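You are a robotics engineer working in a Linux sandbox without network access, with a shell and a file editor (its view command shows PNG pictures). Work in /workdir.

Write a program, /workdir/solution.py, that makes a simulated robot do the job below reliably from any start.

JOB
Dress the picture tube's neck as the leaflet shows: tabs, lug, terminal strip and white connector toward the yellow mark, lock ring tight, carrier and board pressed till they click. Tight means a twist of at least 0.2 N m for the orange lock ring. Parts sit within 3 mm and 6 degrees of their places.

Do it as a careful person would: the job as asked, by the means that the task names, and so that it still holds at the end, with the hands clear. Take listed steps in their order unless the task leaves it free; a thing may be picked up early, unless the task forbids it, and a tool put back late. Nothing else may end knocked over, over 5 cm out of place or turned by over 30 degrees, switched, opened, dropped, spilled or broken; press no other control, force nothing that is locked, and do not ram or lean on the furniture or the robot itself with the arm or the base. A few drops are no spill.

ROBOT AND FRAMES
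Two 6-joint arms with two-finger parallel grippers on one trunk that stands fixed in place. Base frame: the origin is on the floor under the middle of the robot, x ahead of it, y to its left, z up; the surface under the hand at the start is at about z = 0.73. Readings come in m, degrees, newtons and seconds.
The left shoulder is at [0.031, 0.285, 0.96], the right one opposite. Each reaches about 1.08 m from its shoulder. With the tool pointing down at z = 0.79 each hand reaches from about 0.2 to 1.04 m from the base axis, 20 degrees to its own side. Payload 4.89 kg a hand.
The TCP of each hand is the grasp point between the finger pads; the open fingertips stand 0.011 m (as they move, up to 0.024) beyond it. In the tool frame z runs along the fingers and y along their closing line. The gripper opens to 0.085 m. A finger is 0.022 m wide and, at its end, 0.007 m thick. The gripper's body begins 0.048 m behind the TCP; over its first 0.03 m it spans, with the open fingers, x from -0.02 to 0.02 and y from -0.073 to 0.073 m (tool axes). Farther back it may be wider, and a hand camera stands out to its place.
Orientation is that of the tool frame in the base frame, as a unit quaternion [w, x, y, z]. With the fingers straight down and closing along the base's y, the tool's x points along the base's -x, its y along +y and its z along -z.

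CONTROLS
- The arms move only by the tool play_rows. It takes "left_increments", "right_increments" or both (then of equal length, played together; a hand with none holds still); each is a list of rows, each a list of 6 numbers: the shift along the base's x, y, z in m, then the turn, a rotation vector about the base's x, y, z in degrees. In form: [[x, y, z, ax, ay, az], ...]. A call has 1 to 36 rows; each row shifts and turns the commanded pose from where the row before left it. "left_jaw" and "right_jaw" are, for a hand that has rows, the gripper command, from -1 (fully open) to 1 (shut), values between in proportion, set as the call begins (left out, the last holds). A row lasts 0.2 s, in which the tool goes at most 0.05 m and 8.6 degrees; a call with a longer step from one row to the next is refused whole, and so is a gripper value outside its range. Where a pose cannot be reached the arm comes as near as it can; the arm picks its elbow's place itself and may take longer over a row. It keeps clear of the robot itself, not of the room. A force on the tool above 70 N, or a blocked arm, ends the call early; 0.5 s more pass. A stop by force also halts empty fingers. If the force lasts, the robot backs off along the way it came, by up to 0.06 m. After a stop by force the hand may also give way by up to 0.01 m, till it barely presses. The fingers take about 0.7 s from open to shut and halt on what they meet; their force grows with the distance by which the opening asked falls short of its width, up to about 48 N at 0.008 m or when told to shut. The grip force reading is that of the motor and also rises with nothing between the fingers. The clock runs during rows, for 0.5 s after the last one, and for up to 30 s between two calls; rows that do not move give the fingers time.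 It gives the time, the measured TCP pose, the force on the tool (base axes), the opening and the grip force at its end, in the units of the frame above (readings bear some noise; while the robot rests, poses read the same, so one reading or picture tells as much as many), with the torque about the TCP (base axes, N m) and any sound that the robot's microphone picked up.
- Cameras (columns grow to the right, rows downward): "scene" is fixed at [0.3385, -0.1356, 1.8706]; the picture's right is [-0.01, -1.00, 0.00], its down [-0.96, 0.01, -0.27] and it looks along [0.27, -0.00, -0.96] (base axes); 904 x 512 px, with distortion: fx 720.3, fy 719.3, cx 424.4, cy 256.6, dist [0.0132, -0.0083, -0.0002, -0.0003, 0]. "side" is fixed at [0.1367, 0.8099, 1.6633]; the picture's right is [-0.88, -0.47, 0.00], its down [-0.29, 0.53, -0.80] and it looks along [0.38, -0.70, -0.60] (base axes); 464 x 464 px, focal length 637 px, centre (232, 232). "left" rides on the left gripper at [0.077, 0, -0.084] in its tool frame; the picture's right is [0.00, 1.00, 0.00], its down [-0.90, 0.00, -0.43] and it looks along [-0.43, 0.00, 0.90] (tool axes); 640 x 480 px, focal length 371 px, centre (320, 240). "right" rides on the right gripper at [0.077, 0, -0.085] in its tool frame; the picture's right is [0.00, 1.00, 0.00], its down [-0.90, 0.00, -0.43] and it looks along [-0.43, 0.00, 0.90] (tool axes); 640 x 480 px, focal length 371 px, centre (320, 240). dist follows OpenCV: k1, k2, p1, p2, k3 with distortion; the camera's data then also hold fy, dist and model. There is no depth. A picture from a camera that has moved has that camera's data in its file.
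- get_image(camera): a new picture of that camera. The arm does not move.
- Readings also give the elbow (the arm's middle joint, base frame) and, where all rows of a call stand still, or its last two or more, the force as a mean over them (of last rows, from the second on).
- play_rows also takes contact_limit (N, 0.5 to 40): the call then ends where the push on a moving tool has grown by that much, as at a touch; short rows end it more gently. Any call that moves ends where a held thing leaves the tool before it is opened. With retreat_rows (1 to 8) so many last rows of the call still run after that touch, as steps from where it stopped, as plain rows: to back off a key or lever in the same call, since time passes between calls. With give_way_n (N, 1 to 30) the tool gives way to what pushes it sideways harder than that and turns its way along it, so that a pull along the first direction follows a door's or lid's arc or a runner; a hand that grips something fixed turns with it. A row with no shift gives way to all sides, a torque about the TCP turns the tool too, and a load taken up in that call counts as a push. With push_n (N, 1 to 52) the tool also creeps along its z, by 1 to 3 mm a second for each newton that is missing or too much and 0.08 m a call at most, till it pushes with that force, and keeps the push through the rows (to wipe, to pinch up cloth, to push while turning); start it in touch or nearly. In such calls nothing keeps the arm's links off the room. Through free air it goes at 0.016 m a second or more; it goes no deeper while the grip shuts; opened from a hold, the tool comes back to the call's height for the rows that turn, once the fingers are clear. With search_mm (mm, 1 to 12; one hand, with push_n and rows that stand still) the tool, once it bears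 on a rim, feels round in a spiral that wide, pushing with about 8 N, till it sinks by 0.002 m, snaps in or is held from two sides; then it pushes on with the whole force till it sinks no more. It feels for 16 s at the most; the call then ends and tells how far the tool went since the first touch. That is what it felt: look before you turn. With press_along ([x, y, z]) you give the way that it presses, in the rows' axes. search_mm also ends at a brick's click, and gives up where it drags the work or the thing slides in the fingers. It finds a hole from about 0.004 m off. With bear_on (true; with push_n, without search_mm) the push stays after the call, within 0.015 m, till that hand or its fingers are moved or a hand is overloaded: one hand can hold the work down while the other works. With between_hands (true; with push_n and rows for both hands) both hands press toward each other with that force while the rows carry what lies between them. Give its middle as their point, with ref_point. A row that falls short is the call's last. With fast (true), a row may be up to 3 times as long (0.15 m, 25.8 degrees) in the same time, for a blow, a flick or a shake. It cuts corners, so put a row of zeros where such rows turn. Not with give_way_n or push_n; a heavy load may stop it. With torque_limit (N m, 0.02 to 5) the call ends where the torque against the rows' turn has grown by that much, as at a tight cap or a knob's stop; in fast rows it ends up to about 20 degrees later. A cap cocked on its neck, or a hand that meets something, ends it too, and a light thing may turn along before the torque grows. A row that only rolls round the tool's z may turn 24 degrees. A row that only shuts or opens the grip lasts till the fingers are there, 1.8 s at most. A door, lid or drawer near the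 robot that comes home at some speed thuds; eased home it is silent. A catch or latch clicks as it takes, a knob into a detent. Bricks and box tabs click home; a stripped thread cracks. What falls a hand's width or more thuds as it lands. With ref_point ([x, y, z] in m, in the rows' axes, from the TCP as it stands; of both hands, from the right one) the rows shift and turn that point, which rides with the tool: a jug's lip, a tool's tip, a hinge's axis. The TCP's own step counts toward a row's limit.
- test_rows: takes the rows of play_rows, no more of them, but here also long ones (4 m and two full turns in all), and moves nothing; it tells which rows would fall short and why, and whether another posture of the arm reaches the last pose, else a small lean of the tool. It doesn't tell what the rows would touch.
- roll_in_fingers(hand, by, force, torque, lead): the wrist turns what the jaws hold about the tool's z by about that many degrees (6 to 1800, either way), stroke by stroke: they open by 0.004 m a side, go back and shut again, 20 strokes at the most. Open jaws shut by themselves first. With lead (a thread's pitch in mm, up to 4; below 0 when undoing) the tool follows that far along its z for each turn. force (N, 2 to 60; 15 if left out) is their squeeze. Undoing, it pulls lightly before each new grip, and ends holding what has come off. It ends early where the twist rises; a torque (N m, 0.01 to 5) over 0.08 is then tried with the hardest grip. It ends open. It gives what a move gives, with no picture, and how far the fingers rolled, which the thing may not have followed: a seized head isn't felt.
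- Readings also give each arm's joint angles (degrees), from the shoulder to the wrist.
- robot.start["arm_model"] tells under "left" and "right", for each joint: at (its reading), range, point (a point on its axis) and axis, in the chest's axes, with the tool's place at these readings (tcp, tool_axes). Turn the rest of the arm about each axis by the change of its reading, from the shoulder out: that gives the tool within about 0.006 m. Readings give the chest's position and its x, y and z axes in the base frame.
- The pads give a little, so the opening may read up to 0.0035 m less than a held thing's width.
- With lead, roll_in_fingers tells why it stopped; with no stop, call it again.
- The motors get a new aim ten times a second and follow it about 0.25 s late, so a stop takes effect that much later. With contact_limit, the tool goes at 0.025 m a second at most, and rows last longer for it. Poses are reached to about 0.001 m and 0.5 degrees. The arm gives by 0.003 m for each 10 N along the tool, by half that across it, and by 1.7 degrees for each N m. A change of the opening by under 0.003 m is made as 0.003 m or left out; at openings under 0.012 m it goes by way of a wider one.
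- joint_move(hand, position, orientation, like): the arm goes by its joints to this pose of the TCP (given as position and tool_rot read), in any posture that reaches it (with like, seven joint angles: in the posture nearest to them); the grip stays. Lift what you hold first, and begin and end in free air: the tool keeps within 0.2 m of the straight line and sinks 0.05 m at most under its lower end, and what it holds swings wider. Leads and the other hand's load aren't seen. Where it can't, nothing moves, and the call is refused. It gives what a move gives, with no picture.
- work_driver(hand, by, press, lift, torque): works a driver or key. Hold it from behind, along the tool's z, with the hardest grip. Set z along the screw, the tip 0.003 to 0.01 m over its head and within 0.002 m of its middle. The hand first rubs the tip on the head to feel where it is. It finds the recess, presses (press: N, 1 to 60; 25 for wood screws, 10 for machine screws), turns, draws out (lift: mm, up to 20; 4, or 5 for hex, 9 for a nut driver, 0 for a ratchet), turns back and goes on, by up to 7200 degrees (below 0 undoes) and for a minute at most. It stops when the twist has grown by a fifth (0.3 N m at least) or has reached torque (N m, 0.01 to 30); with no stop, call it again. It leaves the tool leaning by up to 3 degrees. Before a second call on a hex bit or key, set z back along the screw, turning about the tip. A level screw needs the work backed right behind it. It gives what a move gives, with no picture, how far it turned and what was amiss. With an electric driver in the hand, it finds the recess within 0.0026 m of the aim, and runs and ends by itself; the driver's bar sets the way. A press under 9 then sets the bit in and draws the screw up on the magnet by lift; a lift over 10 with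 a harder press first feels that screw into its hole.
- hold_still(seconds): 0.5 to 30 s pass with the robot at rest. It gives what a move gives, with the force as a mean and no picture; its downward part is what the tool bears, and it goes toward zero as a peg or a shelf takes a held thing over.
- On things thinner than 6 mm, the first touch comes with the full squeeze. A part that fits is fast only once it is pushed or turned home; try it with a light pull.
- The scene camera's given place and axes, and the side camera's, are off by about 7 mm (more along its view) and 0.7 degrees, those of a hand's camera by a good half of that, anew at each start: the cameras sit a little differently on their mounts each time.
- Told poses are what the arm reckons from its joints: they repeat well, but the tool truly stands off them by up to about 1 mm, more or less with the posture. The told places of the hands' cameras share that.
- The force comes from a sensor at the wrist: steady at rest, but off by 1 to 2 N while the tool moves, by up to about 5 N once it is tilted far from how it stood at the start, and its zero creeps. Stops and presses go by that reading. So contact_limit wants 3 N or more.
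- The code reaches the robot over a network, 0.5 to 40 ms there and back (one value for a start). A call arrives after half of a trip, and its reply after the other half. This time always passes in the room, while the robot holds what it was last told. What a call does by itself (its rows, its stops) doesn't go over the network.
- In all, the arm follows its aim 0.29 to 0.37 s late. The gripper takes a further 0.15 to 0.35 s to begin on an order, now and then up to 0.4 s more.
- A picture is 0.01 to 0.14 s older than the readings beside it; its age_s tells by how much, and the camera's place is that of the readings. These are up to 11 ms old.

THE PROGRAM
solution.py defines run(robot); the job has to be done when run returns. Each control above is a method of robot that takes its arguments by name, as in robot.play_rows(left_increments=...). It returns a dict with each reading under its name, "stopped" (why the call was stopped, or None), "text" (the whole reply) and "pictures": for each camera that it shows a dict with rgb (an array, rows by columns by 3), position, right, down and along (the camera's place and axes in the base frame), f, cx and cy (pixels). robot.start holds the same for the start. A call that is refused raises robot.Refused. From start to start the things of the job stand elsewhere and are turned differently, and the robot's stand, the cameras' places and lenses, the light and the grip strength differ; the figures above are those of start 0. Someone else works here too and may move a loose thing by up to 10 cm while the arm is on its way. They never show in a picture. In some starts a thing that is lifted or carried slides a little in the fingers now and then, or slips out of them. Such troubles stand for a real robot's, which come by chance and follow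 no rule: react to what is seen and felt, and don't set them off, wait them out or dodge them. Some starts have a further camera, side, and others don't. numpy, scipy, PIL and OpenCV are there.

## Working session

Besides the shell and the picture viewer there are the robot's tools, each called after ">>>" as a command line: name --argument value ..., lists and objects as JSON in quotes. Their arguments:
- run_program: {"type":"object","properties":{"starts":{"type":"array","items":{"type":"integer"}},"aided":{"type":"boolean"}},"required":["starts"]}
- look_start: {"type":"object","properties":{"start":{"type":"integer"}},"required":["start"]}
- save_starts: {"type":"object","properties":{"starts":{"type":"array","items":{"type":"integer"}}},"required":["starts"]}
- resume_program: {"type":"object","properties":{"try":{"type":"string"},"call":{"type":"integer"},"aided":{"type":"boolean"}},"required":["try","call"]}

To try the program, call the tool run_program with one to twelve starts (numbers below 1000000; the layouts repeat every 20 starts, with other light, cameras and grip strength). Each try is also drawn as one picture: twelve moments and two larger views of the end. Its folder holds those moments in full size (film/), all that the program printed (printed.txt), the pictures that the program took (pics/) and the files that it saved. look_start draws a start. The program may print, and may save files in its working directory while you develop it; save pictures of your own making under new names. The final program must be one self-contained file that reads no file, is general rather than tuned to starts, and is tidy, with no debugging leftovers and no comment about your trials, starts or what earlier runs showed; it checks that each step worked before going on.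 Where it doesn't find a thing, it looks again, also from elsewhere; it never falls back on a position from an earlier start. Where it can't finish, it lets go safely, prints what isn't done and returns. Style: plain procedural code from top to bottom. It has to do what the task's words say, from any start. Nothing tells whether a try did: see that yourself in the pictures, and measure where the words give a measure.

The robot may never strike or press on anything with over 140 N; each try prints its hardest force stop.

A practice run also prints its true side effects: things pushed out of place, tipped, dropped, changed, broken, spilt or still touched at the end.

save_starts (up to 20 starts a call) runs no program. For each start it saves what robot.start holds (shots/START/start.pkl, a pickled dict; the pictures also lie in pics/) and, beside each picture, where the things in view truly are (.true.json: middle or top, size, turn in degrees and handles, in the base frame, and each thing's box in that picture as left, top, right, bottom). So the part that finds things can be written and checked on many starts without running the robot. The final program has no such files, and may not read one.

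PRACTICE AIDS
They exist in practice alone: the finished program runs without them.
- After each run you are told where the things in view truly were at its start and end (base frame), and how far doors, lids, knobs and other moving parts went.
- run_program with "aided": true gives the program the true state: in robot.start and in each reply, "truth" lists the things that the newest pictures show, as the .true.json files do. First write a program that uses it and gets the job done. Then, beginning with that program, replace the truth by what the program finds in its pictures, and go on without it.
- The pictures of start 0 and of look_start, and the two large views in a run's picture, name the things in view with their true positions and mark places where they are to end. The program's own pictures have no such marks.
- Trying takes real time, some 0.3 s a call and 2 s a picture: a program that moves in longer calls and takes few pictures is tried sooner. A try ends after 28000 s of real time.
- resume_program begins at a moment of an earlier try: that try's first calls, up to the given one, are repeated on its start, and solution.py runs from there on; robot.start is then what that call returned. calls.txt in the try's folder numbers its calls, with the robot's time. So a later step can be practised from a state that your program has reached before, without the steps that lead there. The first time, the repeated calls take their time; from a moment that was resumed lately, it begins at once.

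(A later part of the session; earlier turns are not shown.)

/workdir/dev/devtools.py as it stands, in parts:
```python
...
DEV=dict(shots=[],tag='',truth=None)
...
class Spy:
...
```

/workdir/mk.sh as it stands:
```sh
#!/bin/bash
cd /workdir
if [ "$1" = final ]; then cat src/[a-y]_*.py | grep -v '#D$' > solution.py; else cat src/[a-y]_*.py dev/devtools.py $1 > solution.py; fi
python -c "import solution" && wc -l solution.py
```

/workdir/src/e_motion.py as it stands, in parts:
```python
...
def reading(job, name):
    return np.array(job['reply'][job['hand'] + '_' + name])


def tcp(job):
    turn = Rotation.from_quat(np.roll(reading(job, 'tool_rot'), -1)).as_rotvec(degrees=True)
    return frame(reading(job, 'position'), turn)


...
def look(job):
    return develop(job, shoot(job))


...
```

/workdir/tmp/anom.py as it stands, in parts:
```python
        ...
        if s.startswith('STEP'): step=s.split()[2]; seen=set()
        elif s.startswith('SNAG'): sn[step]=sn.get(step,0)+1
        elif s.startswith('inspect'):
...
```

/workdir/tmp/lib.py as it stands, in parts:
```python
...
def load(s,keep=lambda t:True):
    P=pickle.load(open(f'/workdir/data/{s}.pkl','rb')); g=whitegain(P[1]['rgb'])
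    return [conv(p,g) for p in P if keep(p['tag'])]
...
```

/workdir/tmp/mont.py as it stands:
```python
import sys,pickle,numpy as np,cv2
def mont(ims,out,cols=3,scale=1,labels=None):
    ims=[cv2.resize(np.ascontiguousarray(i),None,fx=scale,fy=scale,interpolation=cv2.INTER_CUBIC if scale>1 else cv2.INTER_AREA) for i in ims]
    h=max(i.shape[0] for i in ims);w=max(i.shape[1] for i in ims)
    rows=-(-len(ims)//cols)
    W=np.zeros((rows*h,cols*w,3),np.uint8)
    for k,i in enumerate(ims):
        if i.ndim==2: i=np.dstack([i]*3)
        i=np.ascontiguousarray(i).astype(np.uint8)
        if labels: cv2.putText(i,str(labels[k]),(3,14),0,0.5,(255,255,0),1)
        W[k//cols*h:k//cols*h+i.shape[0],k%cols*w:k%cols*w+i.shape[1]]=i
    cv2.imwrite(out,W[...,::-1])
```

>>> run_program --starts '[25,26,29,30,33,35,36,39]' --aided true

```text
start 25: the program ran to its end; ended at 817 s after 565 calls; force stops 0; side effects: none; picture: runs/021_start25/film.png
truly, at the start (base frame, m): black degaussing coil middle [0.859, -0.445, 0.741], turned 11.0 degrees; copper deflection yoke middle [0.76, 0.005, 0.752], turned -20.0 degrees; steel clamp band middle [0.596, 0.03, 0.756], turned -130.0 degrees; red magnet ring middle [0.677, -0.322, 0.754], turned -40.0 degrees; white spacer ring middle [0.599, 0.103, 0.754], turned -90.0 degrees; green magnet ring middle [0.675, 0.024, 0.754], turned -65.0 degrees; white spacer ring middle [0.681, -0.393, 0.754], turned -90.0 degrees; blue magnet ring middle [0.594, -0.313, 0.754], turned -125.0 degrees; black ring carrier middle [0.681, 0.103, 0.771], turned 90.0 degrees; orange lock ring middle [0.599, -0.393, 0.757], turned 90.0 degrees; green neck board middle [0.765, 0.1, 0.74], turned -70.0 degrees
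truly, at the end (base frame, m): black degaussing coil middle [0.681, -0.144, 0.777], turned -91.0 degrees; copper deflection yoke middle [0.68, -0.145, 0.833], turned -90.0 degrees; steel clamp band middle [0.676, -0.145, 0.849], turned -91.0 degrees; red magnet ring middle [0.673, -0.145, 0.862], turned -90.0 degrees; white spacer ring middle [0.681, -0.144, 0.867], turned -88.0 degrees; green magnet ring middle [0.673, -0.145, 0.872], turned -91.0 degrees; white spacer ring middle [0.68, -0.145, 0.877], turned -98.0 degrees; blue magnet ring middle [0.674, -0.144, 0.882], turned -90.0 degrees; black ring carrier middle [0.68, -0.145, 0.875], turned 92.0 degrees; orange lock ring middle [0.68, -0.145, 0.889], turned 74.0 degrees; green neck board middle [0.68, -0.145, 0.922], turned -90.0 degrees; folded teal t-shirt middle [0.533, 0.383, 0.759], turned -89.0 degrees; folded teal t-shirt middle [0.541, 0.386, 0.739], turned -91.0 degrees
 TRUE [-1, -2, -2] carrier 91 rel 10 z 0.889
  tabs [3.  1.6 1.5] yaw 19 TRUE [2, 1, 2] carrier 94 rel 11 z 0.889
  tabs [-1.2 -1.2 -2. ] yaw 3 TRUE [-2, -2, -2] carrier 90 rel -1 z 0.889
  tabs [1.8 1.9 1. ] yaw 6 TRUE [1, 1, 1] carrier 93 rel -1 z 0.889
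  tabs [-4.1 -2.8 -4.1] yaw -10 TRUE [-4, -5, -5] carrier 88 rel -12 z 0.889
  tabs [1.2 1.9 0.9] yaw -4 TRUE [1, 1, 1] carrier 93 rel -11 z 0.889
  tabs [-1.4  0.5 -1. ] yaw -14 TRUE [-1, -2, -1] carrier 91 rel -18 z 0.889
  tabs [ 0.5  0.3 -0.4] yaw 0 TRUE [0, -1, 0] carrier 92 rel -18 z 0.889
STEP 10 board call 496 t 727 cpu 35
  inspect board right E[ 0.1 -0.1  2. ] -0.1 tilt 0/0 [0.74, 0.72] [(0.803, -35), (0.803, 20)]
  plan cost 0.07 0.064 [ 0.    -0.     0.024]
  take board yaw 20 lean 0 off [0.3 0.4 0.2] 
  down board 1.6 [-1.  -0.7  0.8]
  press 0 [-7.1 -4.4 21.7] 0.0105 0.939
  press 1 [-5.5 -2.5 21.8] 0.012 0.9497
  turn board -0.2 seen [-0.2 -0.4 -1. ] belief 0.81 err E[0.6 0.3 1.7] -0.1 tilt 0/0
Done.
real 1240 cpu 36
                                                                                                                                                                                                                                                                                                                                                                                                                                                                                                                                                                                                                                                                                                                                                                                                                                                                                                                                                                                                                                                                                                                                                                                                                                                                                                                                                                                                                                                                                                                                                            .

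start 26: the program ran to its end; ended at 799 s after 564 calls; force stops 0; side effects: none; picture: runs/021_start26/film.png
truly, at the start (base frame, m): black degaussing coil middle [0.839, -0.399, 0.741], turned -91.0 degrees; copper deflection yoke middle [0.76, 0.005, 0.752], turned -20.0 degrees; steel clamp band middle [0.596, 0.03, 0.756], turned -130.0 degrees; red magnet ring middle [0.677, -0.322, 0.754], turned -40.0 degrees; white spacer ring middle [0.599, 0.103, 0.754], turned -90.0 degrees; green magnet ring middle [0.675, 0.024, 0.754], turned -65.0 degrees; white spacer ring middle [0.681, -0.393, 0.754], turned -90.0 degrees; blue magnet ring middle [0.594, -0.313, 0.754], turned -125.0 degrees; black ring carrier middle [0.681, 0.103, 0.771], turned 90.0 degrees; orange lock ring middle [0.599, -0.393, 0.757], turned 90.0 degrees; green neck board middle [0.737, 0.164, 0.74], turned -91.0 degrees; folded teal t-shirt middle [0.533, 0.383, 0.759], turned -89.0 degrees; folded teal t-shirt middle [0.541, 0.386, 0.739], turned -91.0 degrees
truly, at the end (base frame, m): black degaussing coil middle [0.68, -0.145, 0.777], turned -89.0 degrees; copper deflection yoke middle [0.68, -0.145, 0.833], turned -89.0 degrees; steel clamp band middle [0.677, -0.145, 0.849], turned -90.0 degrees; red magnet ring middle [0.674, -0.145, 0.862], turned -89.0 degrees; white spacer ring middle [0.68, -0.144, 0.867], turned -81.0 degrees; green magnet ring middle [0.673, -0.145, 0.872], turned -89.0 degrees; white spacer ring middle [0.68, -0.145, 0.877], turned -89.0 degrees; blue magnet ring middle [0.674, -0.145, 0.882], turned -89.0 degrees; black ring carrier middle [0.68, -0.145, 0.875], turned 95.0 degrees; orange lock ring middle [0.68,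 -0.145, 0.889], turned 79.0 degrees; green neck board middle [0.68, -0.145, 0.922], turned -90.0 degrees; folded teal t-shirt middle [0.533, 0.383, 0.759], turned -89.0 degrees; folded teal t-shirt middle [0.541, 0.386, 0.739], turned -91.0 degrees
1 TRUE [-1, -1, -1] carrier 93 rel 5 z 0.889
  tabs [1.  1.9 1.6] yaw 4 TRUE [2, 2, 2] carrier 96 rel 5 z 0.889
  tabs [-5.  -3.  -2.9] yaw -12 TRUE [-3, -3, -3] carrier 91 rel -6 z 0.889
  tabs [0.2 1.9 2.2] yaw -7 TRUE [2, 2, 2] carrier 96 rel -6 z 0.889
  tabs [-5.3 -2.2 -2.4] yaw -23 TRUE [-3, -3, -3] carrier 90 rel -10 z 0.889
  tabs [-0.4  2.3  2.2] yaw -18 TRUE [1, 1, 1] carrier 95 rel -10 z 0.889
  tabs [-1.7  1.2  1.6] yaw -26 TRUE [0, 1, 1] carrier 94 rel -16 z 0.889
  tabs [0.4 0.6 0.5] yaw 0 TRUE [1, 1, 1] carrier 95 rel -16 z 0.889
STEP 10 board call 494 t 710 cpu 45
  inspect board right E[-0.1 -0.3 -0.2] 0.1 tilt 0/0 [0.69, 0.73] [(0.801, 54), (0.8, -1)]
  plan cost 0.0 0.064 [ 0.    -0.     0.024]
  take board yaw -1 lean 0 off [-0.1 -0.3 -0. ] 
  down board 2.0 [ 0.4 -1.   0.9]
  press 0 [-3.4 -2.6 21.6] 0.0105 0.9369
  press 1 [-7.4 -3.2 32.3] 0.0165 0.949
  turn board -0.1 seen [ 0.  -0.2 -1. ] belief 0.81 err E[ 0.   0.1 -0.5] -0.1 tilt 0/0
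Done.
real 1225 cpu 46
                                                                                                                                                                                                                                                                                                                                                                                                                                                                                                                                                                                                                                                                                                                                                                                                                                                                                                                                                                                                                                                                                                                                                                                                                                                                                                                                                                                                                                                                                                                                                            .

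start 29: the program ran to its end; ended at 778 s after 567 calls; force stops 0; side effects: none; picture: runs/021_start29/film.png
truly, at the start (base frame, m): black degaussing coil middle [0.854, -0.431, 0.742], turned -153.0 degrees; copper deflection yoke middle [0.76, 0.005, 0.752], turned -20.0 degrees; steel clamp band middle [0.596, 0.029, 0.756], turned -130.0 degrees; red magnet ring middle [0.677, -0.322, 0.754], turned -40.0 degrees; white spacer ring middle [0.599, 0.103, 0.754], turned -90.0 degrees; green magnet ring middle [0.675, 0.024, 0.754], turned -65.0 degrees; white spacer ring middle [0.681, -0.393, 0.754], turned -90.0 degrees; blue magnet ring middle [0.594, -0.313, 0.754], turned -125.0 degrees; black ring carrier middle [0.681, 0.103, 0.771], turned 90.0 degrees; orange lock ring middle [0.599, -0.393, 0.757], turned 90.0 degrees; green neck board middle [0.565, -0.045, 0.74], turned -69.0 degrees
truly, at the end (base frame, m): black degaussing coil middle [0.679, -0.145, 0.777], turned 92.0 degrees; copper deflection yoke middle [0.68, -0.145, 0.833], turned -90.0 degrees; steel clamp band middle [0.677, -0.146, 0.849], turned -91.0 degrees; red magnet ring middle [0.673, -0.145, 0.862], turned -90.0 degrees; white spacer ring middle [0.68, -0.145, 0.867], turned -94.0 degrees; green magnet ring middle [0.674, -0.144, 0.872], turned -90.0 degrees; white spacer ring middle [0.68, -0.145, 0.877], turned -75.0 degrees; blue magnet ring middle [0.673, -0.145, 0.882], turned -90.0 degrees; black ring carrier middle [0.68, -0.145, 0.875], turned 93.0 degrees; orange lock ring middle [0.68, -0.145, 0.889], turned 65.0 degrees; green neck board middle [0.68, -0.145, 0.922], turned -90.0 degrees; folded teal t-shirt middle [0.534,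 0.383, 0.759], turned -89.0 degrees; folded teal t-shirt middle [0.541, 0.386, 0.739], turned -91.0 degrees
0.6 0. ] 494
  tabs [-2.5 -5.4 -4.6] yaw 15 TRUE [-2, -3, -3] carrier 91 rel 3 z 0.889
  tabs [3.8 1.  2. ] yaw 21 TRUE [4, 3, 3] carrier 96 rel 5 z 0.889
  tabs [ 0.1 -2.7 -1.4] yaw 6 TRUE [0, -1, 0] carrier 93 rel -8 z 0.889
  tabs [3.8 1.2 2.2] yaw 9 TRUE [3, 3, 3] carrier 96 rel -8 z 0.889
  tabs [-1.  -3.2 -2.2] yaw -7 TRUE [-2, -2, -2] carrier 91 rel -19 z 0.889
  tabs [2.2 0.  1.1] yaw -3 TRUE [2, 1, 2] carrier 95 rel -19 z 0.889
  tabs [ 0.3 -1.8 -0.7] yaw -12 TRUE [0, -1, 0] carrier 93 rel -29 z 0.889
  tabs [ 1.  -1.7 -0.6] yaw 0 TRUE [0, 0, 0] carrier 93 rel -28 z 0.889
STEP 10 board call 517 t 724 cpu 43
  inspect board right E[ 0.  -0.3  0.2] -0.2 tilt 0/0 [0.72, 0.73] [(0.802, 11), (0.802, -69)]
  plan cost 1.53 0.064 [-0.    -0.     0.024]
  take board yaw -69 lean 0 off [-0.5 -0.1  0.7] 
  down board 1.9 [ 0.6 -0.2  0.7]
  press 1 [-4.4 -4.3 16.5] 0.009 0.9371
  turn board 0.0 seen [-0.3 -0.5 -1. ] belief 0.72 err E[ 0.4 -0.1 -0. ] 0.1 tilt 0/0
Done.
real 1190 cpu 44
                                                                                                                                                                                                                                                                                                                                                                                                                                                                                                                                                                                                                                                                                                                                                                                                                                                                                                                                                                                                                                                                                                                                                                                                                                                                                                                                             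                                                                                                                                                                                                               .

start 30: the program ran to its end; ended at 827 s after 600 calls; force stops 0; side effects: none; picture: runs/021_start30/film.png
truly, at the start (base frame, m): black degaussing coil middle [0.778, -0.589, 0.735], turned -13.0 degrees; copper deflection yoke middle [0.71, -0.095, 0.752], turned -20.0 degrees; steel clamp band middle [0.546, -0.071, 0.756], turned -130.0 degrees; red magnet ring middle [0.627, -0.422, 0.754], turned -40.0 degrees; white spacer ring middle [0.549, 0.003, 0.754], turned -90.0 degrees; green magnet ring middle [0.625, -0.076, 0.754], turned -65.0 degrees; white spacer ring middle [0.631, -0.493, 0.754], turned -90.0 degrees; blue magnet ring middle [0.544, -0.413, 0.754], turned -125.0 degrees; black ring carrier middle [0.631, 0.003, 0.771], turned 90.0 degrees; orange lock ring middle [0.549, -0.493, 0.757], turned 90.0 degrees; green neck board middle [0.685, 0.061, 0.74], turned -80.0 degrees; folded teal t-shirt middle [0.484, 0.283, 0.759], turned -89.0 degrees
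truly, at the end (base frame, m): black degaussing coil middle [0.631, -0.244, 0.777], turned -89.0 degrees; copper deflection yoke middle [0.63, -0.245, 0.833], turned -89.0 degrees; steel clamp band middle [0.626, -0.245, 0.849], turned -91.0 degrees; red magnet ring middle [0.623, -0.245, 0.862], turned -91.0 degrees; white spacer ring middle [0.63, -0.245, 0.867], turned -86.0 degrees; green magnet ring middle [0.623, -0.245, 0.872], turned -90.0 degrees; white spacer ring middle [0.63, -0.245, 0.877], turned -86.0 degrees; blue magnet ring middle [0.624, -0.245, 0.882], turned -90.0 degrees; black ring carrier middle [0.63, -0.245, 0.875], turned 84.0 degrees; orange lock ring middle [0.63, -0.245, 0.889], turned 85.0 degrees; green neck board middle [0.63, -0.245, 0.922], turned -90.0 degrees; folded teal t-shirt middle [0.484, 0.283, 0.759], turned -89.0 degrees; folded teal t-shirt middle [0.491, 0.286, 0.739], turned -91.0 degrees
 z 0.889
  tabs [-0.1  2.1  1.8] yaw -5 TRUE [1, 2, 2] carrier 86 rel 5 z 0.889
  tabs [-3.5 -0.1 -0.9] yaw -16 TRUE [-2, -1, -1] carrier 83 rel 1 z 0.889
  tabs [-1.1 -0.  -0.3] yaw 0 TRUE [-1, 0, 0] carrier 84 rel 1 z 0.889
STEP 10 board call 500 t 703 cpu 32
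  inspect board right E[-0.2  0.6 -1.1] 0.3 tilt 0/0 [0.69, 0.7] [(0.8, -45), (0.8, 10)]
  plan cost 0.03 0.064 [ 0.    -0.     0.024]
  take board yaw 10 lean 0 off [-0.   0.2 -0.5] 
   >> 519 ['heard: thud', 'stopped in row 7 (right hand): the held thing left the tool; the commanded pose is now the measured ']
  loose []
  inspect board right E[-0.1  0.3 -2. ] 0.1 tilt 0/0 [0.73, 0.61] [(0.797, 11), (0.797, 91)]
  plan cost 0.3 0.064 [ 0.    -0.     0.024]
  take board yaw 90 lean 0 off [-0.1  0.2  0.6] 
  down board 0.2 [ 0.4 -0.3  1.3]
  press 0 [-3.4 -1.3 21. ] 0.009 0.9355
  press 1 [-6.4 -2.3 29.6] 0.015 0.9495
  turn board -0.4 seen [ 0.   0.1 -1. ] belief 0.8 err E[ 0.5 -0.  -0.6] -0.4 tilt 0/0
Done.
real 1235 cpu 35
                                                                                                                                                                                                                                                                                                                                                                                                                                                                                                                                                                                                                                                                                                                                                                                                                                                                                                                                                                                                                                                                                                                                                                                                                                                                                                                                                                                                                                                                                                                                                            .

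start 33: the program ran to its end; ended at 803 s after 590 calls; force stops 0; side effects: none; picture: runs/021_start33/film.png
truly, at the start (base frame, m): black degaussing coil middle [0.837, -0.431, 0.742], turned 119.0 degrees; copper deflection yoke middle [0.76, 0.005, 0.752], turned -20.0 degrees; steel clamp band middle [0.596, 0.03, 0.756], turned -130.0 degrees; red magnet ring middle [0.677, -0.322, 0.754], turned -40.0 degrees; white spacer ring middle [0.599, 0.103, 0.754], turned -90.0 degrees; green magnet ring middle [0.675, 0.024, 0.754], turned -65.0 degrees; white spacer ring middle [0.681, -0.393, 0.754], turned -90.0 degrees; blue magnet ring middle [0.594, -0.313, 0.754], turned -125.0 degrees; black ring carrier middle [0.681, 0.103, 0.771], turned 90.0 degrees; orange lock ring middle [0.599, -0.393, 0.757], turned 90.0 degrees; green neck board middle [0.748, 0.085, 0.74], turned -149.0 degrees; folded teal t-shirt middle [0.533, 0.383, 0.759], turned -89.0 degrees; folded teal t-shirt middle [0.541, 0.386, 0.739], turned -91.0 degrees
truly, at the end (base frame, m): black degaussing coil middle [0.68, -0.145, 0.777], turned 92.0 degrees; copper deflection yoke middle [0.68, -0.145, 0.833], turned -89.0 degrees; steel clamp band middle [0.676, -0.144, 0.849], turned -92.0 degrees; red magnet ring middle [0.674, -0.144, 0.862], turned -91.0 degrees; white spacer ring middle [0.68, -0.144, 0.867], turned -83.0 degrees; green magnet ring middle [0.673, -0.144, 0.872], turned -91.0 degrees; white spacer ring middle [0.68, -0.145, 0.877], turned -85.0 degrees; blue magnet ring middle [0.674, -0.144, 0.882], turned -90.0 degrees; black ring carrier middle [0.68, -0.145, 0.875], turned 76.0 degrees; orange lock ring middle [0.68,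 -0.145, 0.889], turned 84.0 degrees; green neck board middle [0.68, -0.145, 0.922], turned -90.0 degrees; folded teal t-shirt middle [0.533, 0.383, 0.759], turned -89.0 degrees; folded teal t-shirt middle [0.541, 0.386, 0.739], turned -91.0 degrees
aw 15 TRUE [-1, -1, 0] carrier 77 rel 36 z 0.889
  tabs [1.6 1.  2. ] yaw 18 TRUE [2, 3, 3] carrier 80 rel 37 z 0.889
  tabs [-1.8 -1.4 -1.1] yaw 3 TRUE [-1, -1, 0] carrier 77 rel 24 z 0.889
  tabs [0.7 1.  1.3] yaw 5 TRUE [2, 2, 2] carrier 79 rel 25 z 0.889
  tabs [-3.7 -3.3 -2.7] yaw -11 TRUE [-3, -3, -2] carrier 75 rel 13 z 0.889
  tabs [0.8 1.5 2. ] yaw -6 TRUE [2, 2, 3] carrier 79 rel 14 z 0.889
  tabs [-2.  -0.6 -0.6] yaw -20 TRUE [-1, -1, 0] carrier 76 rel 8 z 0.889
  tabs [-2.  -2.  -1.5] yaw 0 TRUE [-1, -1, 0] carrier 76 rel 8 z 0.889
STEP 10 board call 519 t 719 cpu 38
  inspect board right E[ 0.1 -0.9  1.8] 0.3 tilt 0/0 [0.69, 0.71] [(0.802, -24), (0.802, 31)]
  plan cost 3.6 0.056 [0.    0.    0.024]
  take board yaw 31 lean 0 off [ 0.5  0.4 -0.3] 
  down board 2.4 [ 0.4 -0.4  1. ]
  press 0 [-1.3 -1.7 21.2] 0.0105 0.9384
  press 1 [-5.8 -3.1 25.4] 0.0135 0.9498
  turn board -0.1 seen [ 0.3  0.2 -1. ] belief 0.82 err E[ 0.4 -0.6  0.8] -0.2 tilt 0/0
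Done.
real 1217 cpu 39
                                                                                                                                                                                                                                                                                                                                                                                                                                                                                                                                                                                                                                                                                                                                                                                                                                                                                                                                                                                                                                                                                                                                                                                                                                                                                                                                                                                                                                                                                                                                                            .

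start 35: the program ran to its end; ended at 822 s after 625 calls; force stops 0; side effects: none; picture: runs/021_start35/film.png
truly, at the start (base frame, m): black degaussing coil middle [0.837, -0.431, 0.742], turned 147.0 degrees; copper deflection yoke middle [0.564, -0.066, 0.752], turned -7.0 degrees; steel clamp band middle [0.596, 0.03, 0.756], turned -130.0 degrees; red magnet ring middle [0.677, -0.322, 0.754], turned -40.0 degrees; white spacer ring middle [0.599, 0.103, 0.754], turned -90.0 degrees; green magnet ring middle [0.675, 0.024, 0.754], turned -65.0 degrees; white spacer ring middle [0.681, -0.393, 0.754], turned -90.0 degrees; blue magnet ring middle [0.594, -0.313, 0.754], turned -125.0 degrees; black ring carrier middle [0.681, 0.103, 0.771], turned 90.0 degrees; orange lock ring middle [0.599, -0.393, 0.757], turned 90.0 degrees; green neck board middle [0.767, 0.164, 0.74], turned 153.0 degrees; picture tube leaflet middle [0.865, -0.11, 0.863], turned -90.0 degrees; folded teal t-shirt middle [0.533, 0.383, 0.759], turned -89.0 degrees
truly, at the end (base frame, m): black degaussing coil middle [0.68, -0.144, 0.777], turned 89.0 degrees; copper deflection yoke middle [0.68, -0.145, 0.833], turned -90.0 degrees; steel clamp band middle [0.677, -0.145, 0.849], turned -90.0 degrees; red magnet ring middle [0.673, -0.145, 0.862], turned -88.0 degrees; white spacer ring middle [0.68, -0.145, 0.867], turned -100.0 degrees; green magnet ring middle [0.673, -0.145, 0.872], turned -88.0 degrees; white spacer ring middle [0.68, -0.145, 0.877], turned -98.0 degrees; blue magnet ring middle [0.674, -0.145, 0.882], turned -89.0 degrees; black ring carrier middle [0.68, -0.145, 0.875], turned 82.0 degrees; orange lock ring middle [0.68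, -0.145, 0.889], turned 84.0 degrees; green neck board middle [0.68, -0.145, 0.922], turned -90.0 degrees; folded teal t-shirt middle [0.533, 0.383, 0.759], turned -89.0 degrees; folded teal t-shirt middle [0.541, 0.386, 0.739], turned -91.0 degrees
11 z 0.889
  tabs [0.9 1.3 1.2] yaw -4 TRUE [2, 2, 2] carrier 83 rel 11 z 0.889
  tabs [-5.5 -3.6 -4.4] yaw -19 TRUE [-4, -4, -4] carrier 77 rel 7 z 0.889
  tabs [0.8 2.4 1.5] yaw -13 TRUE [2, 2, 2] carrier 83 rel 7 z 0.889
  tabs [-0.7  1.1  0.8] yaw -22 TRUE [1, 1, 0] carrier 81 rel 2 z 0.889
  tabs [0.8 0.9 0.7] yaw 0 TRUE [2, 2, 1] carrier 82 rel 2 z 0.889
STEP 10 board call 467 t 696 cpu 41
  inspect board right E[ 0.2 -0.1  0.2] 0.6 tilt 0/0 [0.68, 0.73] [(0.801, -6), (0.801, -117)]
  plan cost 8.57 0.056 [-0.007  0.     0.027]
  take board yaw -116 lean 20 off [-0.   0.4 -0.3] 
  inspect board right E[-0.4  0.6 -0.3] 0.1 tilt 0/0 [0.71, 0.71] [(0.8, -55), (0.8, 0)]
  plan cost 0.2 0.064 [ 0.    -0.     0.024]
  take board yaw 0 lean 0 off [-0.2 -0.4  0.3] 
  down board 1.0 [-0.1  0.   2.4]
  press 0 [-3.9 -1.2 20.7] 0.009 0.9366
  press 1 [-6.1 -2.9 27.8] 0.0135 0.9488
  turn board 0.2 seen [ 0.1  0.2 -1. ] belief 0.83 err E[ 0.1  0.4 -0. ] 0.3 tilt 0/0
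Done.
real 1253 cpu 42
                                                                                                                                                                                                                                                                                                                                                                                                                                                                                                                                                                                                                                                                                                                                                                                                                                                                                                                                                                                                                                                                                                                                                                                                                                                                                                                                                                                                                                                                                                                                                            .

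start 36: the program ran to its end; ended at 972 s after 799 calls; force stops 0; side effects: none; picture: runs/021_start36/film.png
truly, at the start (base frame, m): black degaussing coil middle [0.84, -0.456, 0.741], turned 24.0 degrees; copper deflection yoke middle [0.76, 0.005, 0.752], turned -20.0 degrees; steel clamp band middle [0.596, 0.03, 0.756], turned -130.0 degrees; red magnet ring middle [0.677, -0.322, 0.754], turned -40.0 degrees; white spacer ring middle [0.599, 0.103, 0.754], turned -90.0 degrees; green magnet ring middle [0.675, 0.024, 0.754], turned -65.0 degrees; white spacer ring middle [0.681, -0.393, 0.754], turned -90.0 degrees; blue magnet ring middle [0.594, -0.313, 0.754], turned -125.0 degrees; black ring carrier middle [0.681, 0.103, 0.771], turned 90.0 degrees; orange lock ring middle [0.599, -0.393, 0.757], turned 90.0 degrees; green neck board middle [0.795, 0.168, 0.74], turned 52.0 degrees; folded teal t-shirt middle [0.533, 0.383, 0.759], turned -89.0 degrees; folded teal t-shirt middle [0.541, 0.386, 0.739], turned -91.0 degrees
truly, at the end (base frame, m): black degaussing coil middle [0.681, -0.144, 0.777], turned -91.0 degrees; copper deflection yoke middle [0.68, -0.145, 0.833], turned -90.0 degrees; steel clamp band middle [0.677, -0.145, 0.849], turned -90.0 degrees; red magnet ring middle [0.673, -0.145, 0.862], turned -89.0 degrees; white spacer ring middle [0.68, -0.144, 0.877], turned -87.0 degrees; green magnet ring middle [0.674, -0.145, 0.872], turned -89.0 degrees; white spacer ring middle [0.68, -0.145, 0.867], turned -89.0 degrees; blue magnet ring middle [0.674, -0.145, 0.882], turned -90.0 degrees; black ring carrier middle [0.68, -0.145, 0.875], turned 84.0 degrees; orange lock ring middle [0.68, -0.145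, 0.889], turned 66.0 degrees; green neck board middle [0.68, -0.145, 0.922], turned -91.0 degrees; folded teal t-shirt middle [0.533, 0.383, 0.759], turned -89.0 degrees; folded teal t-shirt middle [0.541, 0.386, 0.739], turned -91.0 degrees
0.7] 667
  SNAG board 0.0033 [-0.  -1.3  0. ] [-0.2  0.5] [0.  1.5 0.1] 675
  SNAG board 0.0045 [ 0.9 -0.9  0. ] [-0.2 -0. ] [-0.3  0.2 -0.3] 677
  EARLY board 0.0047 [-0.7 -0.4  0.2]
  SNAG board 0.0063 [1.4 1.4 0. ] [ 1.  -0.1] [-2.9 -2.3  1.4] 687
  SNAG board 0.0057 [0. 2. 0.] [ 0.1 -0.1] [-0.6 -2.8  1.4] 695
  SNAG board 0.0053 [-1.4  1.4  0. ] [-0.4 -0.5] [ 1.5 -0.9  0.7] 700
  SNAG board 0.0056 [-2.  0.  0.] [-0.6  0.5] [3.  0.7 1.5] 708
  EARLY board 0.0059 [0.9 0.1 0.4]
  SNAG board 0.0053 [-0. -2.  0.] [-0.2  0.3] [-1.2  3.3  2.1] 718
  EARLY board 0.0054 [-0.3  0.7  0.8]
  inspect board right E[ 0.1 -0.1  1.2] -0.0 tilt 0/0 [0.71, 0.71] [(0.807, -55), (0.808, 0)]
  plan cost 0.0 0.064 [ 0.    -0.     0.024]
  take board yaw 0 lean 0 off [ 0.   0.3 -0.7] 
  down board 2.1 [-0.4 -0.2  0.6]
  press 0 [-4.6 -1.7 20.8] 0.0105 0.9374
  press 1 [-6.1 -2.4 26.4] 0.0135 0.949
  turn board -0.6 seen [ 0.5 -0.3 -1. ] belief 0.82 err E[0.2 0.3 0.6] 0.4 tilt 0/0
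Done.
real 1409 cpu 39
                                                                                                                                                                                                                                                                                                                                                                                                                                                                                                                                                                                                                                                                                                                                                                                                                                                                                                                                                                                                                                                                                                                                                                                                                                                                                                                                                                                                                                                                                                                                                            .

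start 39: the program ran to its end; ended at 823 s after 595 calls; force stops 0; side effects: none; picture: runs/021_start39/film.png
truly, at the start (base frame, m): black degaussing coil middle [0.768, -0.482, 0.742], turned 136.0 degrees; copper deflection yoke middle [0.71, 0.005, 0.752], turned -20.0 degrees; steel clamp band middle [0.546, 0.029, 0.756], turned -130.0 degrees; red magnet ring middle [0.627, -0.322, 0.754], turned -40.0 degrees; white spacer ring middle [0.549, 0.103, 0.754], turned -90.0 degrees; green magnet ring middle [0.625, 0.024, 0.754], turned -65.0 degrees; white spacer ring middle [0.632, -0.392, 0.754], turned -91.0 degrees; blue magnet ring middle [0.544, -0.313, 0.754], turned -125.0 degrees; black ring carrier middle [0.631, 0.103, 0.771], turned 90.0 degrees; orange lock ring middle [0.549, -0.393, 0.757], turned 90.0 degrees; green neck board middle [0.549, 0.168, 0.74], turned 162.0 degrees; picture tube leaflet middle [0.844, -0.1, 0.863], turned -90.0 degrees
truly, at the end (base frame, m): black degaussing coil middle [0.631, -0.145, 0.777], turned 91.0 degrees; copper deflection yoke middle [0.63, -0.145, 0.833], turned -90.0 degrees; steel clamp band middle [0.627, -0.145, 0.849], turned -87.0 degrees; red magnet ring middle [0.624, -0.145, 0.862], turned -89.0 degrees; white spacer ring middle [0.63, -0.145, 0.867], turned -74.0 degrees; green magnet ring middle [0.623, -0.145, 0.872], turned -90.0 degrees; white spacer ring middle [0.63, -0.145, 0.877], turned -94.0 degrees; blue magnet ring middle [0.624, -0.145, 0.882], turned -90.0 degrees; black ring carrier middle [0.63, -0.145, 0.875], turned 92.0 degrees; orange lock ring middle [0.63, -0.145, 0.889], turned 66.0 degrees; green neck board middle [0.63, -0.145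, 0.922], turned -90.0 degrees; folded teal t-shirt middle [0.484, 0.383, 0.759], turned -89.0 degrees; folded teal t-shirt middle [0.491, 0.386, 0.739], turned -91.0 degrees
0.9  0.5 -0.4] 520
  tabs [ 1.1 -2.  -2.2] yaw 15 TRUE [0, -1, -1] carrier 91 rel 8 z 0.889
  tabs [4.1 1.6 1.6] yaw 19 TRUE [4, 3, 3] carrier 95 rel 8 z 0.889
  tabs [ 0.6 -1.  -1.3] yaw 3 TRUE [1, 0, 0] carrier 92 rel -5 z 0.889
  tabs [3.2 1.6 1.3] yaw 6 TRUE [3, 2, 2] carrier 94 rel -4 z 0.889
  tabs [-1.9 -2.3 -3.3] yaw -10 TRUE [-2, -2, -2] carrier 90 rel -16 z 0.889
  tabs [2.  1.5 0.6] yaw -6 TRUE [3, 2, 2] carrier 94 rel -16 z 0.889
  tabs [ 0.2  0.8 -0.4] yaw -14 TRUE [1, 0, 0] carrier 92 rel -26 z 0.889
  tabs [ 0.8 -0.4 -0.9] yaw 0 TRUE [1, 0, 0] carrier 92 rel -26 z 0.889
STEP 10 board call 548 t 766 cpu 39
  inspect board right E[ 0.3 -0.2 -0.2] 0.0 tilt 0/0 [0.67, 0.71] [(0.799, 2), (0.799, -108)]
  plan cost 0.36 0.064 [ 0.    -0.     0.024]
  take board yaw -108 lean 0 off [ 0.7  0.5 -0.4] 
  down board 3.7 [0.6 0.4 1.1]
  press 1 [-5.2 -1.3 17.8] 0.009 0.9379
  turn board -0.3 seen [ 0.3  0.2 -1. ] belief 0.83 err E[0.1 0.1 0.1] -0.2 tilt 0/0
Done.
real 1246 cpu 40
                                                                                                                                                                                                                                                                                                                                                                                                                                                                                                                                                                                                                                                                                                                                                                                                                                                                                                                                                                                                                                                                                                                                                                                                                                                                           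                                                                                                                                                                                                                                                                                 .
```

```bash
cd /workdir; sed -i "s/elif s.startswith('SNAG'): sn\[step\]=sn.get(step,0)+1/elif s.startswith(('SNAG','EARLY','DRAG')): k=s[0]+step; sn[k]=sn.get(k,0)+1/" tmp/anom.py; python tmp/anom.py 021; grep -A14 "STEP 10" runs/021_start36/printed.txt | cut -c1-130
```

```text
== 021_start25
   coil | inspect coil right E[0.3 0.4 1.9] -0.0 tilt 5/5 [0.57, 0.54] [(0.888, -17), (0.888, 37)]
   coil | plan cost 5.49 0.022 [0.036 0.062 0.023]
   yoke | down yoke 5.6 [ 0.4 -0.4 -1.6]
   carrier | inspect carrier right E[ 0.4 -0.2  2.2] 0.0 tilt 0/0 [0.68, 0.58] [(0.841, -53), (0.841, 2)]
   red | inspect red right E[ 0.7 -0.2  2. ] -0.2 tilt 0/0 [0.74, 0.73] [(0.808, -5), (0.808, 50)]
   spacer | inspect spacer right E[ 0.1 -0.   2.5] 0.0 tilt 0/0 [0.76, 0.71] [(0.809, -48), (0.808, 8)]
   green | inspect green right E[0.5 0.1 2. ] -0.1 tilt 0/0 [0.67, 0.64] [(0.807, -29), (0.806, 26)]
   spacer | inspect spacer right E[ 0.4 -0.3  2. ] -0.0 tilt 0/0 [0.76, 0.71] [(0.809, -54), (0.808, 2)]
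   blue | inspect blue right E[ 0.3 -0.5  2.2] 0.1 tilt 0/0 [0.77, 0.79] [(0.808, 20), (0.808, -35)]
   lock | inspect lock right E[ 0.2 -0.3  2.4] 0.0 tilt 0/0 [0.75, 0.72] [(0.811, -54), (0.812, 1)]
   board | inspect board right E[ 0.1 -0.1  2. ] -0.1 tilt 0/0 [0.74, 0.72] [(0.803, -35), (0.803, 20)]
   {'coilviews': 2, 'Scarrier': 1, 'strokes': 4, 'deg': 1072}
== 021_start26
    | loose [('coil', 0.37)]
   {'coilviews': 2, 'strokes': 4, 'deg': 1063}
== 021_start29
   coil | plan cost 5.1 0.022 [ 0.032 -0.062  0.023]
   yoke | >> 98 ['stopped in row 4 (right hand): the held thing left the tool; the commanded pose is now the measured ']
   yoke | inspect yoke right E[ 0.4 -0.2  0.1] -0.1 tilt 0/0 [0.51, 0.43] [(0.824, 7), (0.826, 117)]
   yoke | down yoke 6.5 [ 0.5 -0.4 -1.5]
   {'coilviews': 2, 'strokes': 4, 'deg': 1070}
== 021_start30
   coil | inspect coil right E[0.2 0.1 0.3] 0.0 tilt 2/0 [0.52, 0.26] [(0.882, 9), (0.881, 64)]
   coil | plan cost 5.35 0.022 [0.024 0.063 0.027]
   lock | tabs [-5.8 -3.3 -3.8] yaw -11 TRUE [-5, -4, -3] carrier 80 rel 6 z 0.889
   board | >> 519 ['heard: thud', 'stopped in row 7 (right hand): the held thing left the tool; the commanded pose is now the measured ']
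   board | inspect board right E[-0.1  0.3 -2. ] 0.1 tilt 0/0 [0.73, 0.61] [(0.797, 11), (0.797, 91)]
   {'coilviews': 2, 'strokes': 4, 'deg': 1065}
== 021_start33
   blue | inspect blue right E[-0.3 -0.5  1.9] -0.4 tilt 0/0 [0.77, 0.79] [(0.808, 20), (0.809, -35)]
   {'coilviews': 2, 'strokes': 4, 'deg': 1063}
== 021_start35
    | loose [('yoke', 0.39)]
   board | plan cost 8.57 0.056 [-0.007  0.     0.027]
   {'coilviews': 1, 'Scarrier': 1, 'strokes': 4, 'deg': 1079}
== 021_start36
   blue | inspect blue right E[-0.3 -0.4  2. ] 0.1 tilt 0/0 [0.76, 0.79] [(0.807, 20), (0.808, -35)]
   {'coilviews': 2, 'strokes': 4, 'deg': 1066, 'Sboard': 21, 'Eboard': 4}
== 021_start39
   {'coilviews': 5, 'Sband': 1, 'strokes': 4, 'deg': 1069}
STEP 10 board call 493 t 672 cpu 36
  inspect board left E[-0.  -0.1  1. ] 0.3 tilt 0/0 [0.7, 0.69] [(0.801, -3), (0.802, 32)]
  plan cost 1.73 0.064 [-0.    -0.     0.024]
  take board yaw 52 lean 0 off [ 0.3 -0.  -0.7] 
  inspect board right E[ 0.  -0.4  0.9] -0.3 tilt 0/0 [0.64, 0.71] [(0.802, 55), (0.802, 0)]
  plan cost 0.0 0.064 [ 0.    -0.     0.024]
  take board yaw 0 lean 0 off [ 0.2 -0.4 -0.1] 
  SNAG board -0.0006 [0. 0. 0.] [-0.  -0.5] [-0.3  0.3  1.3] 608
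  SNAG board -0.0006 [0. 0. 0.] [-0.2  0.1] [0.1 0.  0.7] 610
  SNAG board 0.0039 [0.7 0.  0. ] [-0.2 -0.3] [ 0.2 -0.1 -0.3] 614
  SNAG board -0.0005 [0.4 0.6 0. ] [-0.2 -0.5] [-1.1 -0.2  0.9] 616
  SNAG board 0.0024 [-0.3  0.6  0. ] [ 0.  -0.2] [-0.1 -0.6 -0.8] 621
  SNAG board -0.0005 [-0.7  0.   0. ] [-0.2  0.3] [ 0.7 -0.2  0.5] 624
  SNAG board -0.0006 [-0.4 -0.6  0. ] [0.3 0.1] [-0.1 -0.1  0.9] 629
  SNAG board -0.0007 [ 0.4 -0.6  0. ] [-0.3  0.3] [-0.4  0.8  0.9] 636
```

```bash
cd /workdir; grep -h -A2 -E "down board ([5-9]|[1-9][0-9])" runs/*/printed.txt | cut -c1-120; cat > dev/x.py <<'E'
def run(robot):
    job=dict(robot=Spy(robot),reply=robot.start); job.update(pickle.load(open('/workdir/runs/021_start36/job10.pkl','rb'))); DEV['job']=job; DEV['n']=0
    p=look(job); print(tcp(job).round(4), reading(job,'gripper_width'),job['tube'][:3,3])
    print([t for t in DEV['truth'] if 'board' in t['name']])
    cv2.imwrite('v.png',p['raw'][...,::-1])
E
./mk.sh dev/x.py
```

```text
  down board 6.8 [ 1.1  0.4 -1.5]
  press 1 [-1.1 -2.6 16.4] 0.0135 0.9441
  turn board 0.3 seen [-0.4 -0.2  0.7] belief 0.82 err E[-0.   0.6  1. ] 0.5 tilt 0/0
--
  down board 6.3 [-0.1  0.   1.2]
  press 0 [-3.7 -1.  20.3] 0.009 0.9408
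  press 1 [-7.2 -2.7 33.4] 0.0165 0.9492
1474 solution.py
```

>>> resume_program --try "021_start36" --call 610 --aided true

```text
start 36: the program ran to its end; ended at 762 s after 1 calls; force stops 0; side effects: crt board is still touched; picture: runs/022_start36/film.png
truly, at the start (base frame, m): black degaussing coil middle [0.84, -0.456, 0.741], turned 24.0 degrees; copper deflection yoke middle [0.76, 0.005, 0.752], turned -20.0 degrees; steel clamp band middle [0.596, 0.03, 0.756], turned -130.0 degrees; red magnet ring middle [0.677, -0.322, 0.754], turned -40.0 degrees; white spacer ring middle [0.599, 0.103, 0.754], turned -90.0 degrees; green magnet ring middle [0.675, 0.024, 0.754], turned -65.0 degrees; white spacer ring middle [0.681, -0.393, 0.754], turned -90.0 degrees; blue magnet ring middle [0.594, -0.313, 0.754], turned -125.0 degrees; black ring carrier middle [0.681, 0.103, 0.771], turned 90.0 degrees; orange lock ring middle [0.599, -0.393, 0.757], turned 90.0 degrees; green neck board middle [0.795, 0.168, 0.74], turned 52.0 degrees; folded teal t-shirt middle [0.533, 0.383, 0.759], turned -89.0 degrees; folded teal t-shirt middle [0.541, 0.386, 0.739], turned -91.0 degrees
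truly, at the end (base frame, m): black degaussing coil middle [0.681, -0.144, 0.777], turned -91.0 degrees; copper deflection yoke middle [0.68, -0.145, 0.833], turned -90.0 degrees; steel clamp band middle [0.677, -0.145, 0.849], turned -90.0 degrees; red magnet ring middle [0.673, -0.145, 0.862], turned -89.0 degrees; white spacer ring middle [0.68, -0.144, 0.877], turned -87.0 degrees; green magnet ring middle [0.674, -0.145, 0.872], turned -89.0 degrees; white spacer ring middle [0.68, -0.145, 0.867], turned -89.0 degrees; blue magnet ring middle [0.674, -0.145, 0.882], turned -90.0 degrees; black ring carrier middle [0.68, -0.145, 0.875], turned 84.0 degrees; orange lock ring middle [0.68, -0.145, 0.889], turned 66.0 degrees; green neck board middle [0.68, -0.144, 0.924], turned -90.0 degrees; picture tube leaflet middle [0.894, -0.1, 0.863], turned -90.0 degrees; folded teal t-shirt middle [0.533, 0.383, 0.759], turned -89.0 degrees; folded teal t-shirt middle [0.541, 0.386, 0.739], turned -91.0 degrees
[[-1.      0.004   0.      0.6803]
 [ 0.004   1.      0.002  -0.1445]
 [ 0.      0.002  -1.      0.9435]
 [ 0.      0.      0.      1.    ]] 0.048 [ 0.68022664 -0.14472898  0.7301461 ]
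[{'name': 'green neck board', 'centre': [0.68, -0.144, 0.924], 'size': [0.048, 0.048, 0.021], 'yaw': -90.0, 'tilt': 0, 'foot_top_z': [0.913, 0.934]}]
```

```bash
cd /workdir; sed -n '94,100p' runs/021_start29/calls.txt | cut -c1-200; echo; sed -n '516,521p' runs/021_start30/calls.txt | cut -c1-200; grep -l "left the tool" runs/*/printed.txt; cat > tmp/t.py <<'E'
exec(open('/workdir/tmp/lib.py').read())
for r,n in (('021_start29','yoke'),('021_start30','board')):
    S,job=pickle.load(open(f'/workdir/runs/{r}/pics.pkl','rb')); last=None
    for s in S:
        t=[(t['centre'],t['yaw'],t['tilt']) for t in s['truth'] if n in t['name']]
        if t and t!=last: print(r,s['call'],t); last=t
E
python tmp/t.py
```

```text
94 147.7 s play_rows
95 149.7 s play_rows
96 151.9 s play_rows
97 153.3 s play_rows
98 154.6 s play_rows
99 156.2 s play_rows
100 159.0 s play_rows

516 719.0 s play_rows
517 721.3 s play_rows
518 722.7 s play_rows
519 724.8 s play_rows
520 726.2 s play_rows
521 729.7 s play_rows
runs/005_start0/printed.txt
runs/014_start14/printed.txt
runs/014_start3/printed.txt
runs/017_start12/printed.txt
runs/021_start29/printed.txt
runs/021_start30/printed.txt
021_start29 1 [([0.76, 0.005, 0.752], -20.0, 0)]
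021_start29 101 [([0.769, 0.004, 0.752], 28.0, 0)]
021_start29 134 [([0.68, -0.145, 0.963], -89.0, 0)]
021_start29 141 [([0.68, -0.145, 0.837], -90.0, 0)]
021_start29 144 [([0.68, -0.145, 0.833], -90.0, 0)]
021_start30 1 [([0.685, 0.061, 0.74], -80.0, 0)]
021_start30 522 [([0.742, 0.09, 0.74], 0.0, 0)]
021_start30 596 [([0.63, -0.245, 0.922], -90.0, 0)]
```

```bash
cd /workdir; for r in 005_start0 014_start14 014_start3 017_start12; do echo $r; grep -B3 -A2 "left the tool" runs/$r/printed.txt | cut -c1-150; done; ls runs/021_start30 runs/021_start30/film | head -30
```

```text
005_start0
   >> ['hardest press of base, trunk or arm so far: 46 N', 'stops so far: 3'] ['stopped', 'text', 'time_s', 'hardest press of base, trunk or arm so fa
   >> ['hardest press of base, trunk or arm so far: 46 N', 'stops so far: 3'] ['stopped', 'text', 'time_s', 'hardest press of base, trunk or arm so fa
gripped t 52.9 [0.606, 0.0403, 0.7811] [0.009, 0.279, 0.96, -0.015] F [-0.9, -9.3, 6.6] T [-0.22, 0.17, 0.07] w 0.0064 46.9
   >> ['hardest press of base, trunk or arm so far: 46 N', 'stops so far: 3', 'stopped in row 4 (right hand): the held thing left the tool; the comman
   >> ['hardest press of base, trunk or arm so far: 46 N', 'stops so far: 3'] ['stopped', 'text', 'time_s', 'hardest press of base, trunk or arm so fa
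lifted t 56.1 [0.6051, 0.0427, 0.9998] [0.009, 0.28, 0.96, -0.011] F [0.1, -0.1, -0.5] T [0.02, 0.02, -0.01] w 0.0 30.0
--
   >> ['hardest press of base, trunk or arm so far: 46 N', 'stops so far: 3'] ['stopped', 'text', 'time_s', 'hardest press of base, trunk or arm so fa
   >> ['hardest press of base, trunk or arm so far: 46 N', 'stops so far: 3'] ['stopped', 'text', 'time_s', 'hardest press of base, trunk or arm so fa
gripped t 72.3 [0.6867, 0.1212, 0.784] [0.01, -0.064, 0.998, -0.002] F [-1.4, 7.7, 3.8] T [0.3, 0.13, -0.08] w 0.048 27.4
   >> ['hardest press of base, trunk or arm so far: 46 N', 'stops so far: 3', 'stopped in row 4 (right hand): the held thing left the tool; the comman
   >> ['hardest press of base, trunk or arm so far: 46 N', 'stops so far: 3'] ['stopped', 'text', 'time_s', 'hardest press of base, trunk or arm so fa
lifted t 75.7 [0.6875, 0.1179, 1.0] [0.011, -0.064, 0.998, -0.006] F [0.3, -0.5, -0.4] T [0.07, 0.06, -0.01] w 0.0 33.4
--
   >> ['hardest press of base, trunk or arm so far: 46 N', 'stops so far: 3'] ['stopped', 'text', 'time_s', 'hardest press of base, trunk or arm so fa
   >> ['hardest press of base, trunk or arm so far: 46 N', 'stops so far: 3'] ['stopped', 'text', 'time_s', 'hardest press of base, trunk or arm so fa
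gripped t 165.0 [0.6055, 0.1199, 0.7811] [0.012, -0.063, 0.998, -0.003] F [-0.1, 3.0, 10.7] T [0.14, 0.2, -0.01] w 0.0 37.8
   >> ['hardest press of base, trunk or arm so far: 46 N', 'stops so far: 3', 'stopped in row 3 (right hand): the held thing left the tool; the comman
   >> ['hardest press of base, trunk or arm so far: 46 N', 'stops so far: 3'] ['stopped', 'text', 'time_s', 'hardest press of base, trunk or arm so fa
lifted t 168.0 [0.605, 0.1176, 1.0002] [0.012, -0.063, 0.998, -0.005] F [0.1, -0.2, -0.3] T [0.03, 0.03, -0.01] w 0.0 37.8
--
   >> ['hardest press of base, trunk or arm so far: 46 N', 'stops so far: 3'] ['stopped', 'text', 'time_s', 'hardest press of base, trunk or arm so fa
   >> ['hardest press of base, trunk or arm so far: 46 N', 'stops so far: 3'] ['stopped', 'text', 'time_s', 'hardest press of base, trunk or arm so fa
gripped t 183.6 [0.6053, -0.3034, 0.781] [0.009, 0.239, 0.971, -0.01] F [-3.3, -1.3, 14.3] T [0.09, 0.15, 0.02] w 0.0 37.9
   >> ['hardest press of base, trunk or arm so far: 46 N', 'stops so far: 3', 'stopped in row 4 (right hand): the held thing left the tool; the comman
   >> ['hardest press of base, trunk or arm so far: 46 N', 'stops so far: 3'] ['stopped', 'text', 'time_s', 'hardest press of base, trunk or arm so fa
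lifted t 186.8 [0.6049, -0.3032, 1.0001] [0.01, 0.239, 0.971, -0.01] F [0.2, -0.5, -0.5] T [0.07, 0.04, -0.02] w 0.0 35.1
--
   >> ['hardest press of base, trunk or arm so far: 46 N', 'stops so far: 3'] ['stopped', 'text', 'time_s', 'hardest press of base, trunk or arm so fa
   >> ['hardest press of base, trunk or arm so far: 46 N', 'stops so far: 3'] ['stopped', 'text', 'time_s', 'hardest press of base, trunk or arm so fa
gripped t 204.1 [0.606, -0.3742, 0.7856] [0.014, -0.061, 0.998, 0.0] F [-2.0, 9.6, 22.4] T [0.4, 0.22, -0.1] w 0.0 38.1
   >> ['hardest press of base, trunk or arm so far: 46 N', 'stops so far: 3', 'stopped in row 3 (right hand): the held thing left the tool; the comman
   >> ['hardest press of base, trunk or arm so far: 46 N', 'stops so far: 3'] ['stopped', 'text', 'time_s', 'hardest press of base, trunk or arm so fa
lifted t 207.1 [0.6046, -0.3782, 1.0003] [0.013, -0.062, 0.998, -0.005] F [0.1, -0.2, -0.3] T [0.03, 0.05, -0.01] w 0.0 35.5
014_start14
end blue 0.9152 (array([ 0.681, -0.146,  0.882]), (-90.0, 0))
SLID lock over [-0.1  0.3  0.7 13.   0. ] t 276.0 284.1 [ 0.6805 -0.1441  0.962 ] 0.0424
end lock 0.9184 (array([ 0.68 , -0.145,  0.894]), (104.0, 0))
   >> ['stopped in row 3 (right hand): the held thing left the tool; the commanded pose is now the']
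SLID board lifted [  2.2   0.3 232.5   0.    0. ] t 306.1 308.9 [0.5933 0.1657 0.9998] 0.0
SLID board over [ 83.6 306.2 205.5 -77.9   0. ] t 306.1 312.8 [ 0.6798 -0.145   0.9724] 0.0
014_start3
AX [ 0.68  -0.145]
   >> ['stopped in row 5 (right hand): the held thing left the tool; the commanded pose is now the']
SLID yoke lifted [ -2.7   6.3 207.    8.    0. ] t 41.1 44.2 [0.7592 0.0049 0.998 ] 0.0
SLID yoke over [-73.6 157.1 204.4  77.7   0. ] t 41.1 47.9 [ 0.6799 -0.1453  0.9956] 0.0
--
SLID blue over [-0.1 -0.2  0.4 -5.9  0. ] t 239.3 245.7 [ 0.679  -0.1461  0.958 ] 0.0415
end blue 0.9045 (array([ 0.681, -0.145,  0.883]), (-96.0, 0))
end lock 0.9172 (array([ 0.68 , -0.145,  0.895]), (90.0, 0))
   >> ['heard: thud', 'stopped in row 15 (right hand): the held thing left the tool; the commanded pose is now th']
SLID board over [-106.7   51.8  205.9   91.8    0. ] t 291.6 299.6 [ 0.6803 -0.1456  0.9675] 0.0
LOST board (array([ 0.648, -0.033,  0.74 ]), -8.0, 0)
017_start12
  inspect board left E[0.4 0.5 0.8] -0.6 tilt 0/0 [0.6, 0.67] [(0.802, -39), (0.802, -99)]
  take board cost 5.81 yaw -119 lean 0 off [-0.  -0.2 -0.5] None
  gripped 0.048 [0.6 0.1 0.4]
   >> 413 ['heard: thud', 'stopped in row 6 (left hand): the held thing left the tool; the commanded pose is now the measured o']
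  spot board [0.881 0.162 0.732] 0.43
  spot board [0.882 0.163 0.731] 0.43
runs/021_start30:
calls.txt
film
film.png
job0.pkl
job1.pkl
job10.pkl
job2.pkl
job3.pkl
job4.pkl
job5.pkl
job6.pkl
job7.pkl
job8.pkl
job9.pkl
pics
pics.pkl
printed.txt
solution.py

runs/021_start30/film:
00_0s.png
01_54s.png
02_80s.png
03_122s.png
04_154s.png
05_217s.png
06_269s.png
07_373s.png
08_461s.png
```

```bash
cd /workdir; cat > tmp/t_moved.py <<'E'
import pickle,glob,numpy as np,sys
for f in sorted(glob.glob('/workdir/runs/%s*/pics.pkl'%sys.argv[1])):
    S,job=pickle.load(open(f,'rb')); last={}; begun=set()
    for s in S:
        begun.add(s['tag'].split(' ')[0])
        for t in s['truth'] or []:
            n=t['name']
            if 'spacer' in n or 'shirt' in n or any(b and (b if b!='green' else 'green mag') in n for b in begun): continue
            c=np.array(t['centre'])
            if n in last and np.linalg.norm(c-last[n])>.0025: print(f.split('/')[-2],s['call'],s['tag'],n,last[n],c)
            last[n]=c
E
python tmp/t_moved.py 01[5-8]; python tmp/t_moved.py 02[01]
```

```text
016_start0 66  search/overview/tour black degaussing coil [ 0.83  -0.429  0.741] [0.749 0.101 0.741]
016_start0 68  search/overview/tour picture tube leaflet [ 0.894 -0.1    0.863] [ 0.897 -0.1    0.863]
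016_start0 116  search/overview/tour black ring carrier [0.68  0.103 0.771] [0.637 0.125 0.757]
016_start12 71  search/overview/tour black degaussing coil [ 0.854 -0.414  0.742] [0.759 0.085 0.773]
016_start12 73  search/overview/tour picture tube leaflet [ 0.894 -0.1    0.863] [ 0.897 -0.101  0.863]
```

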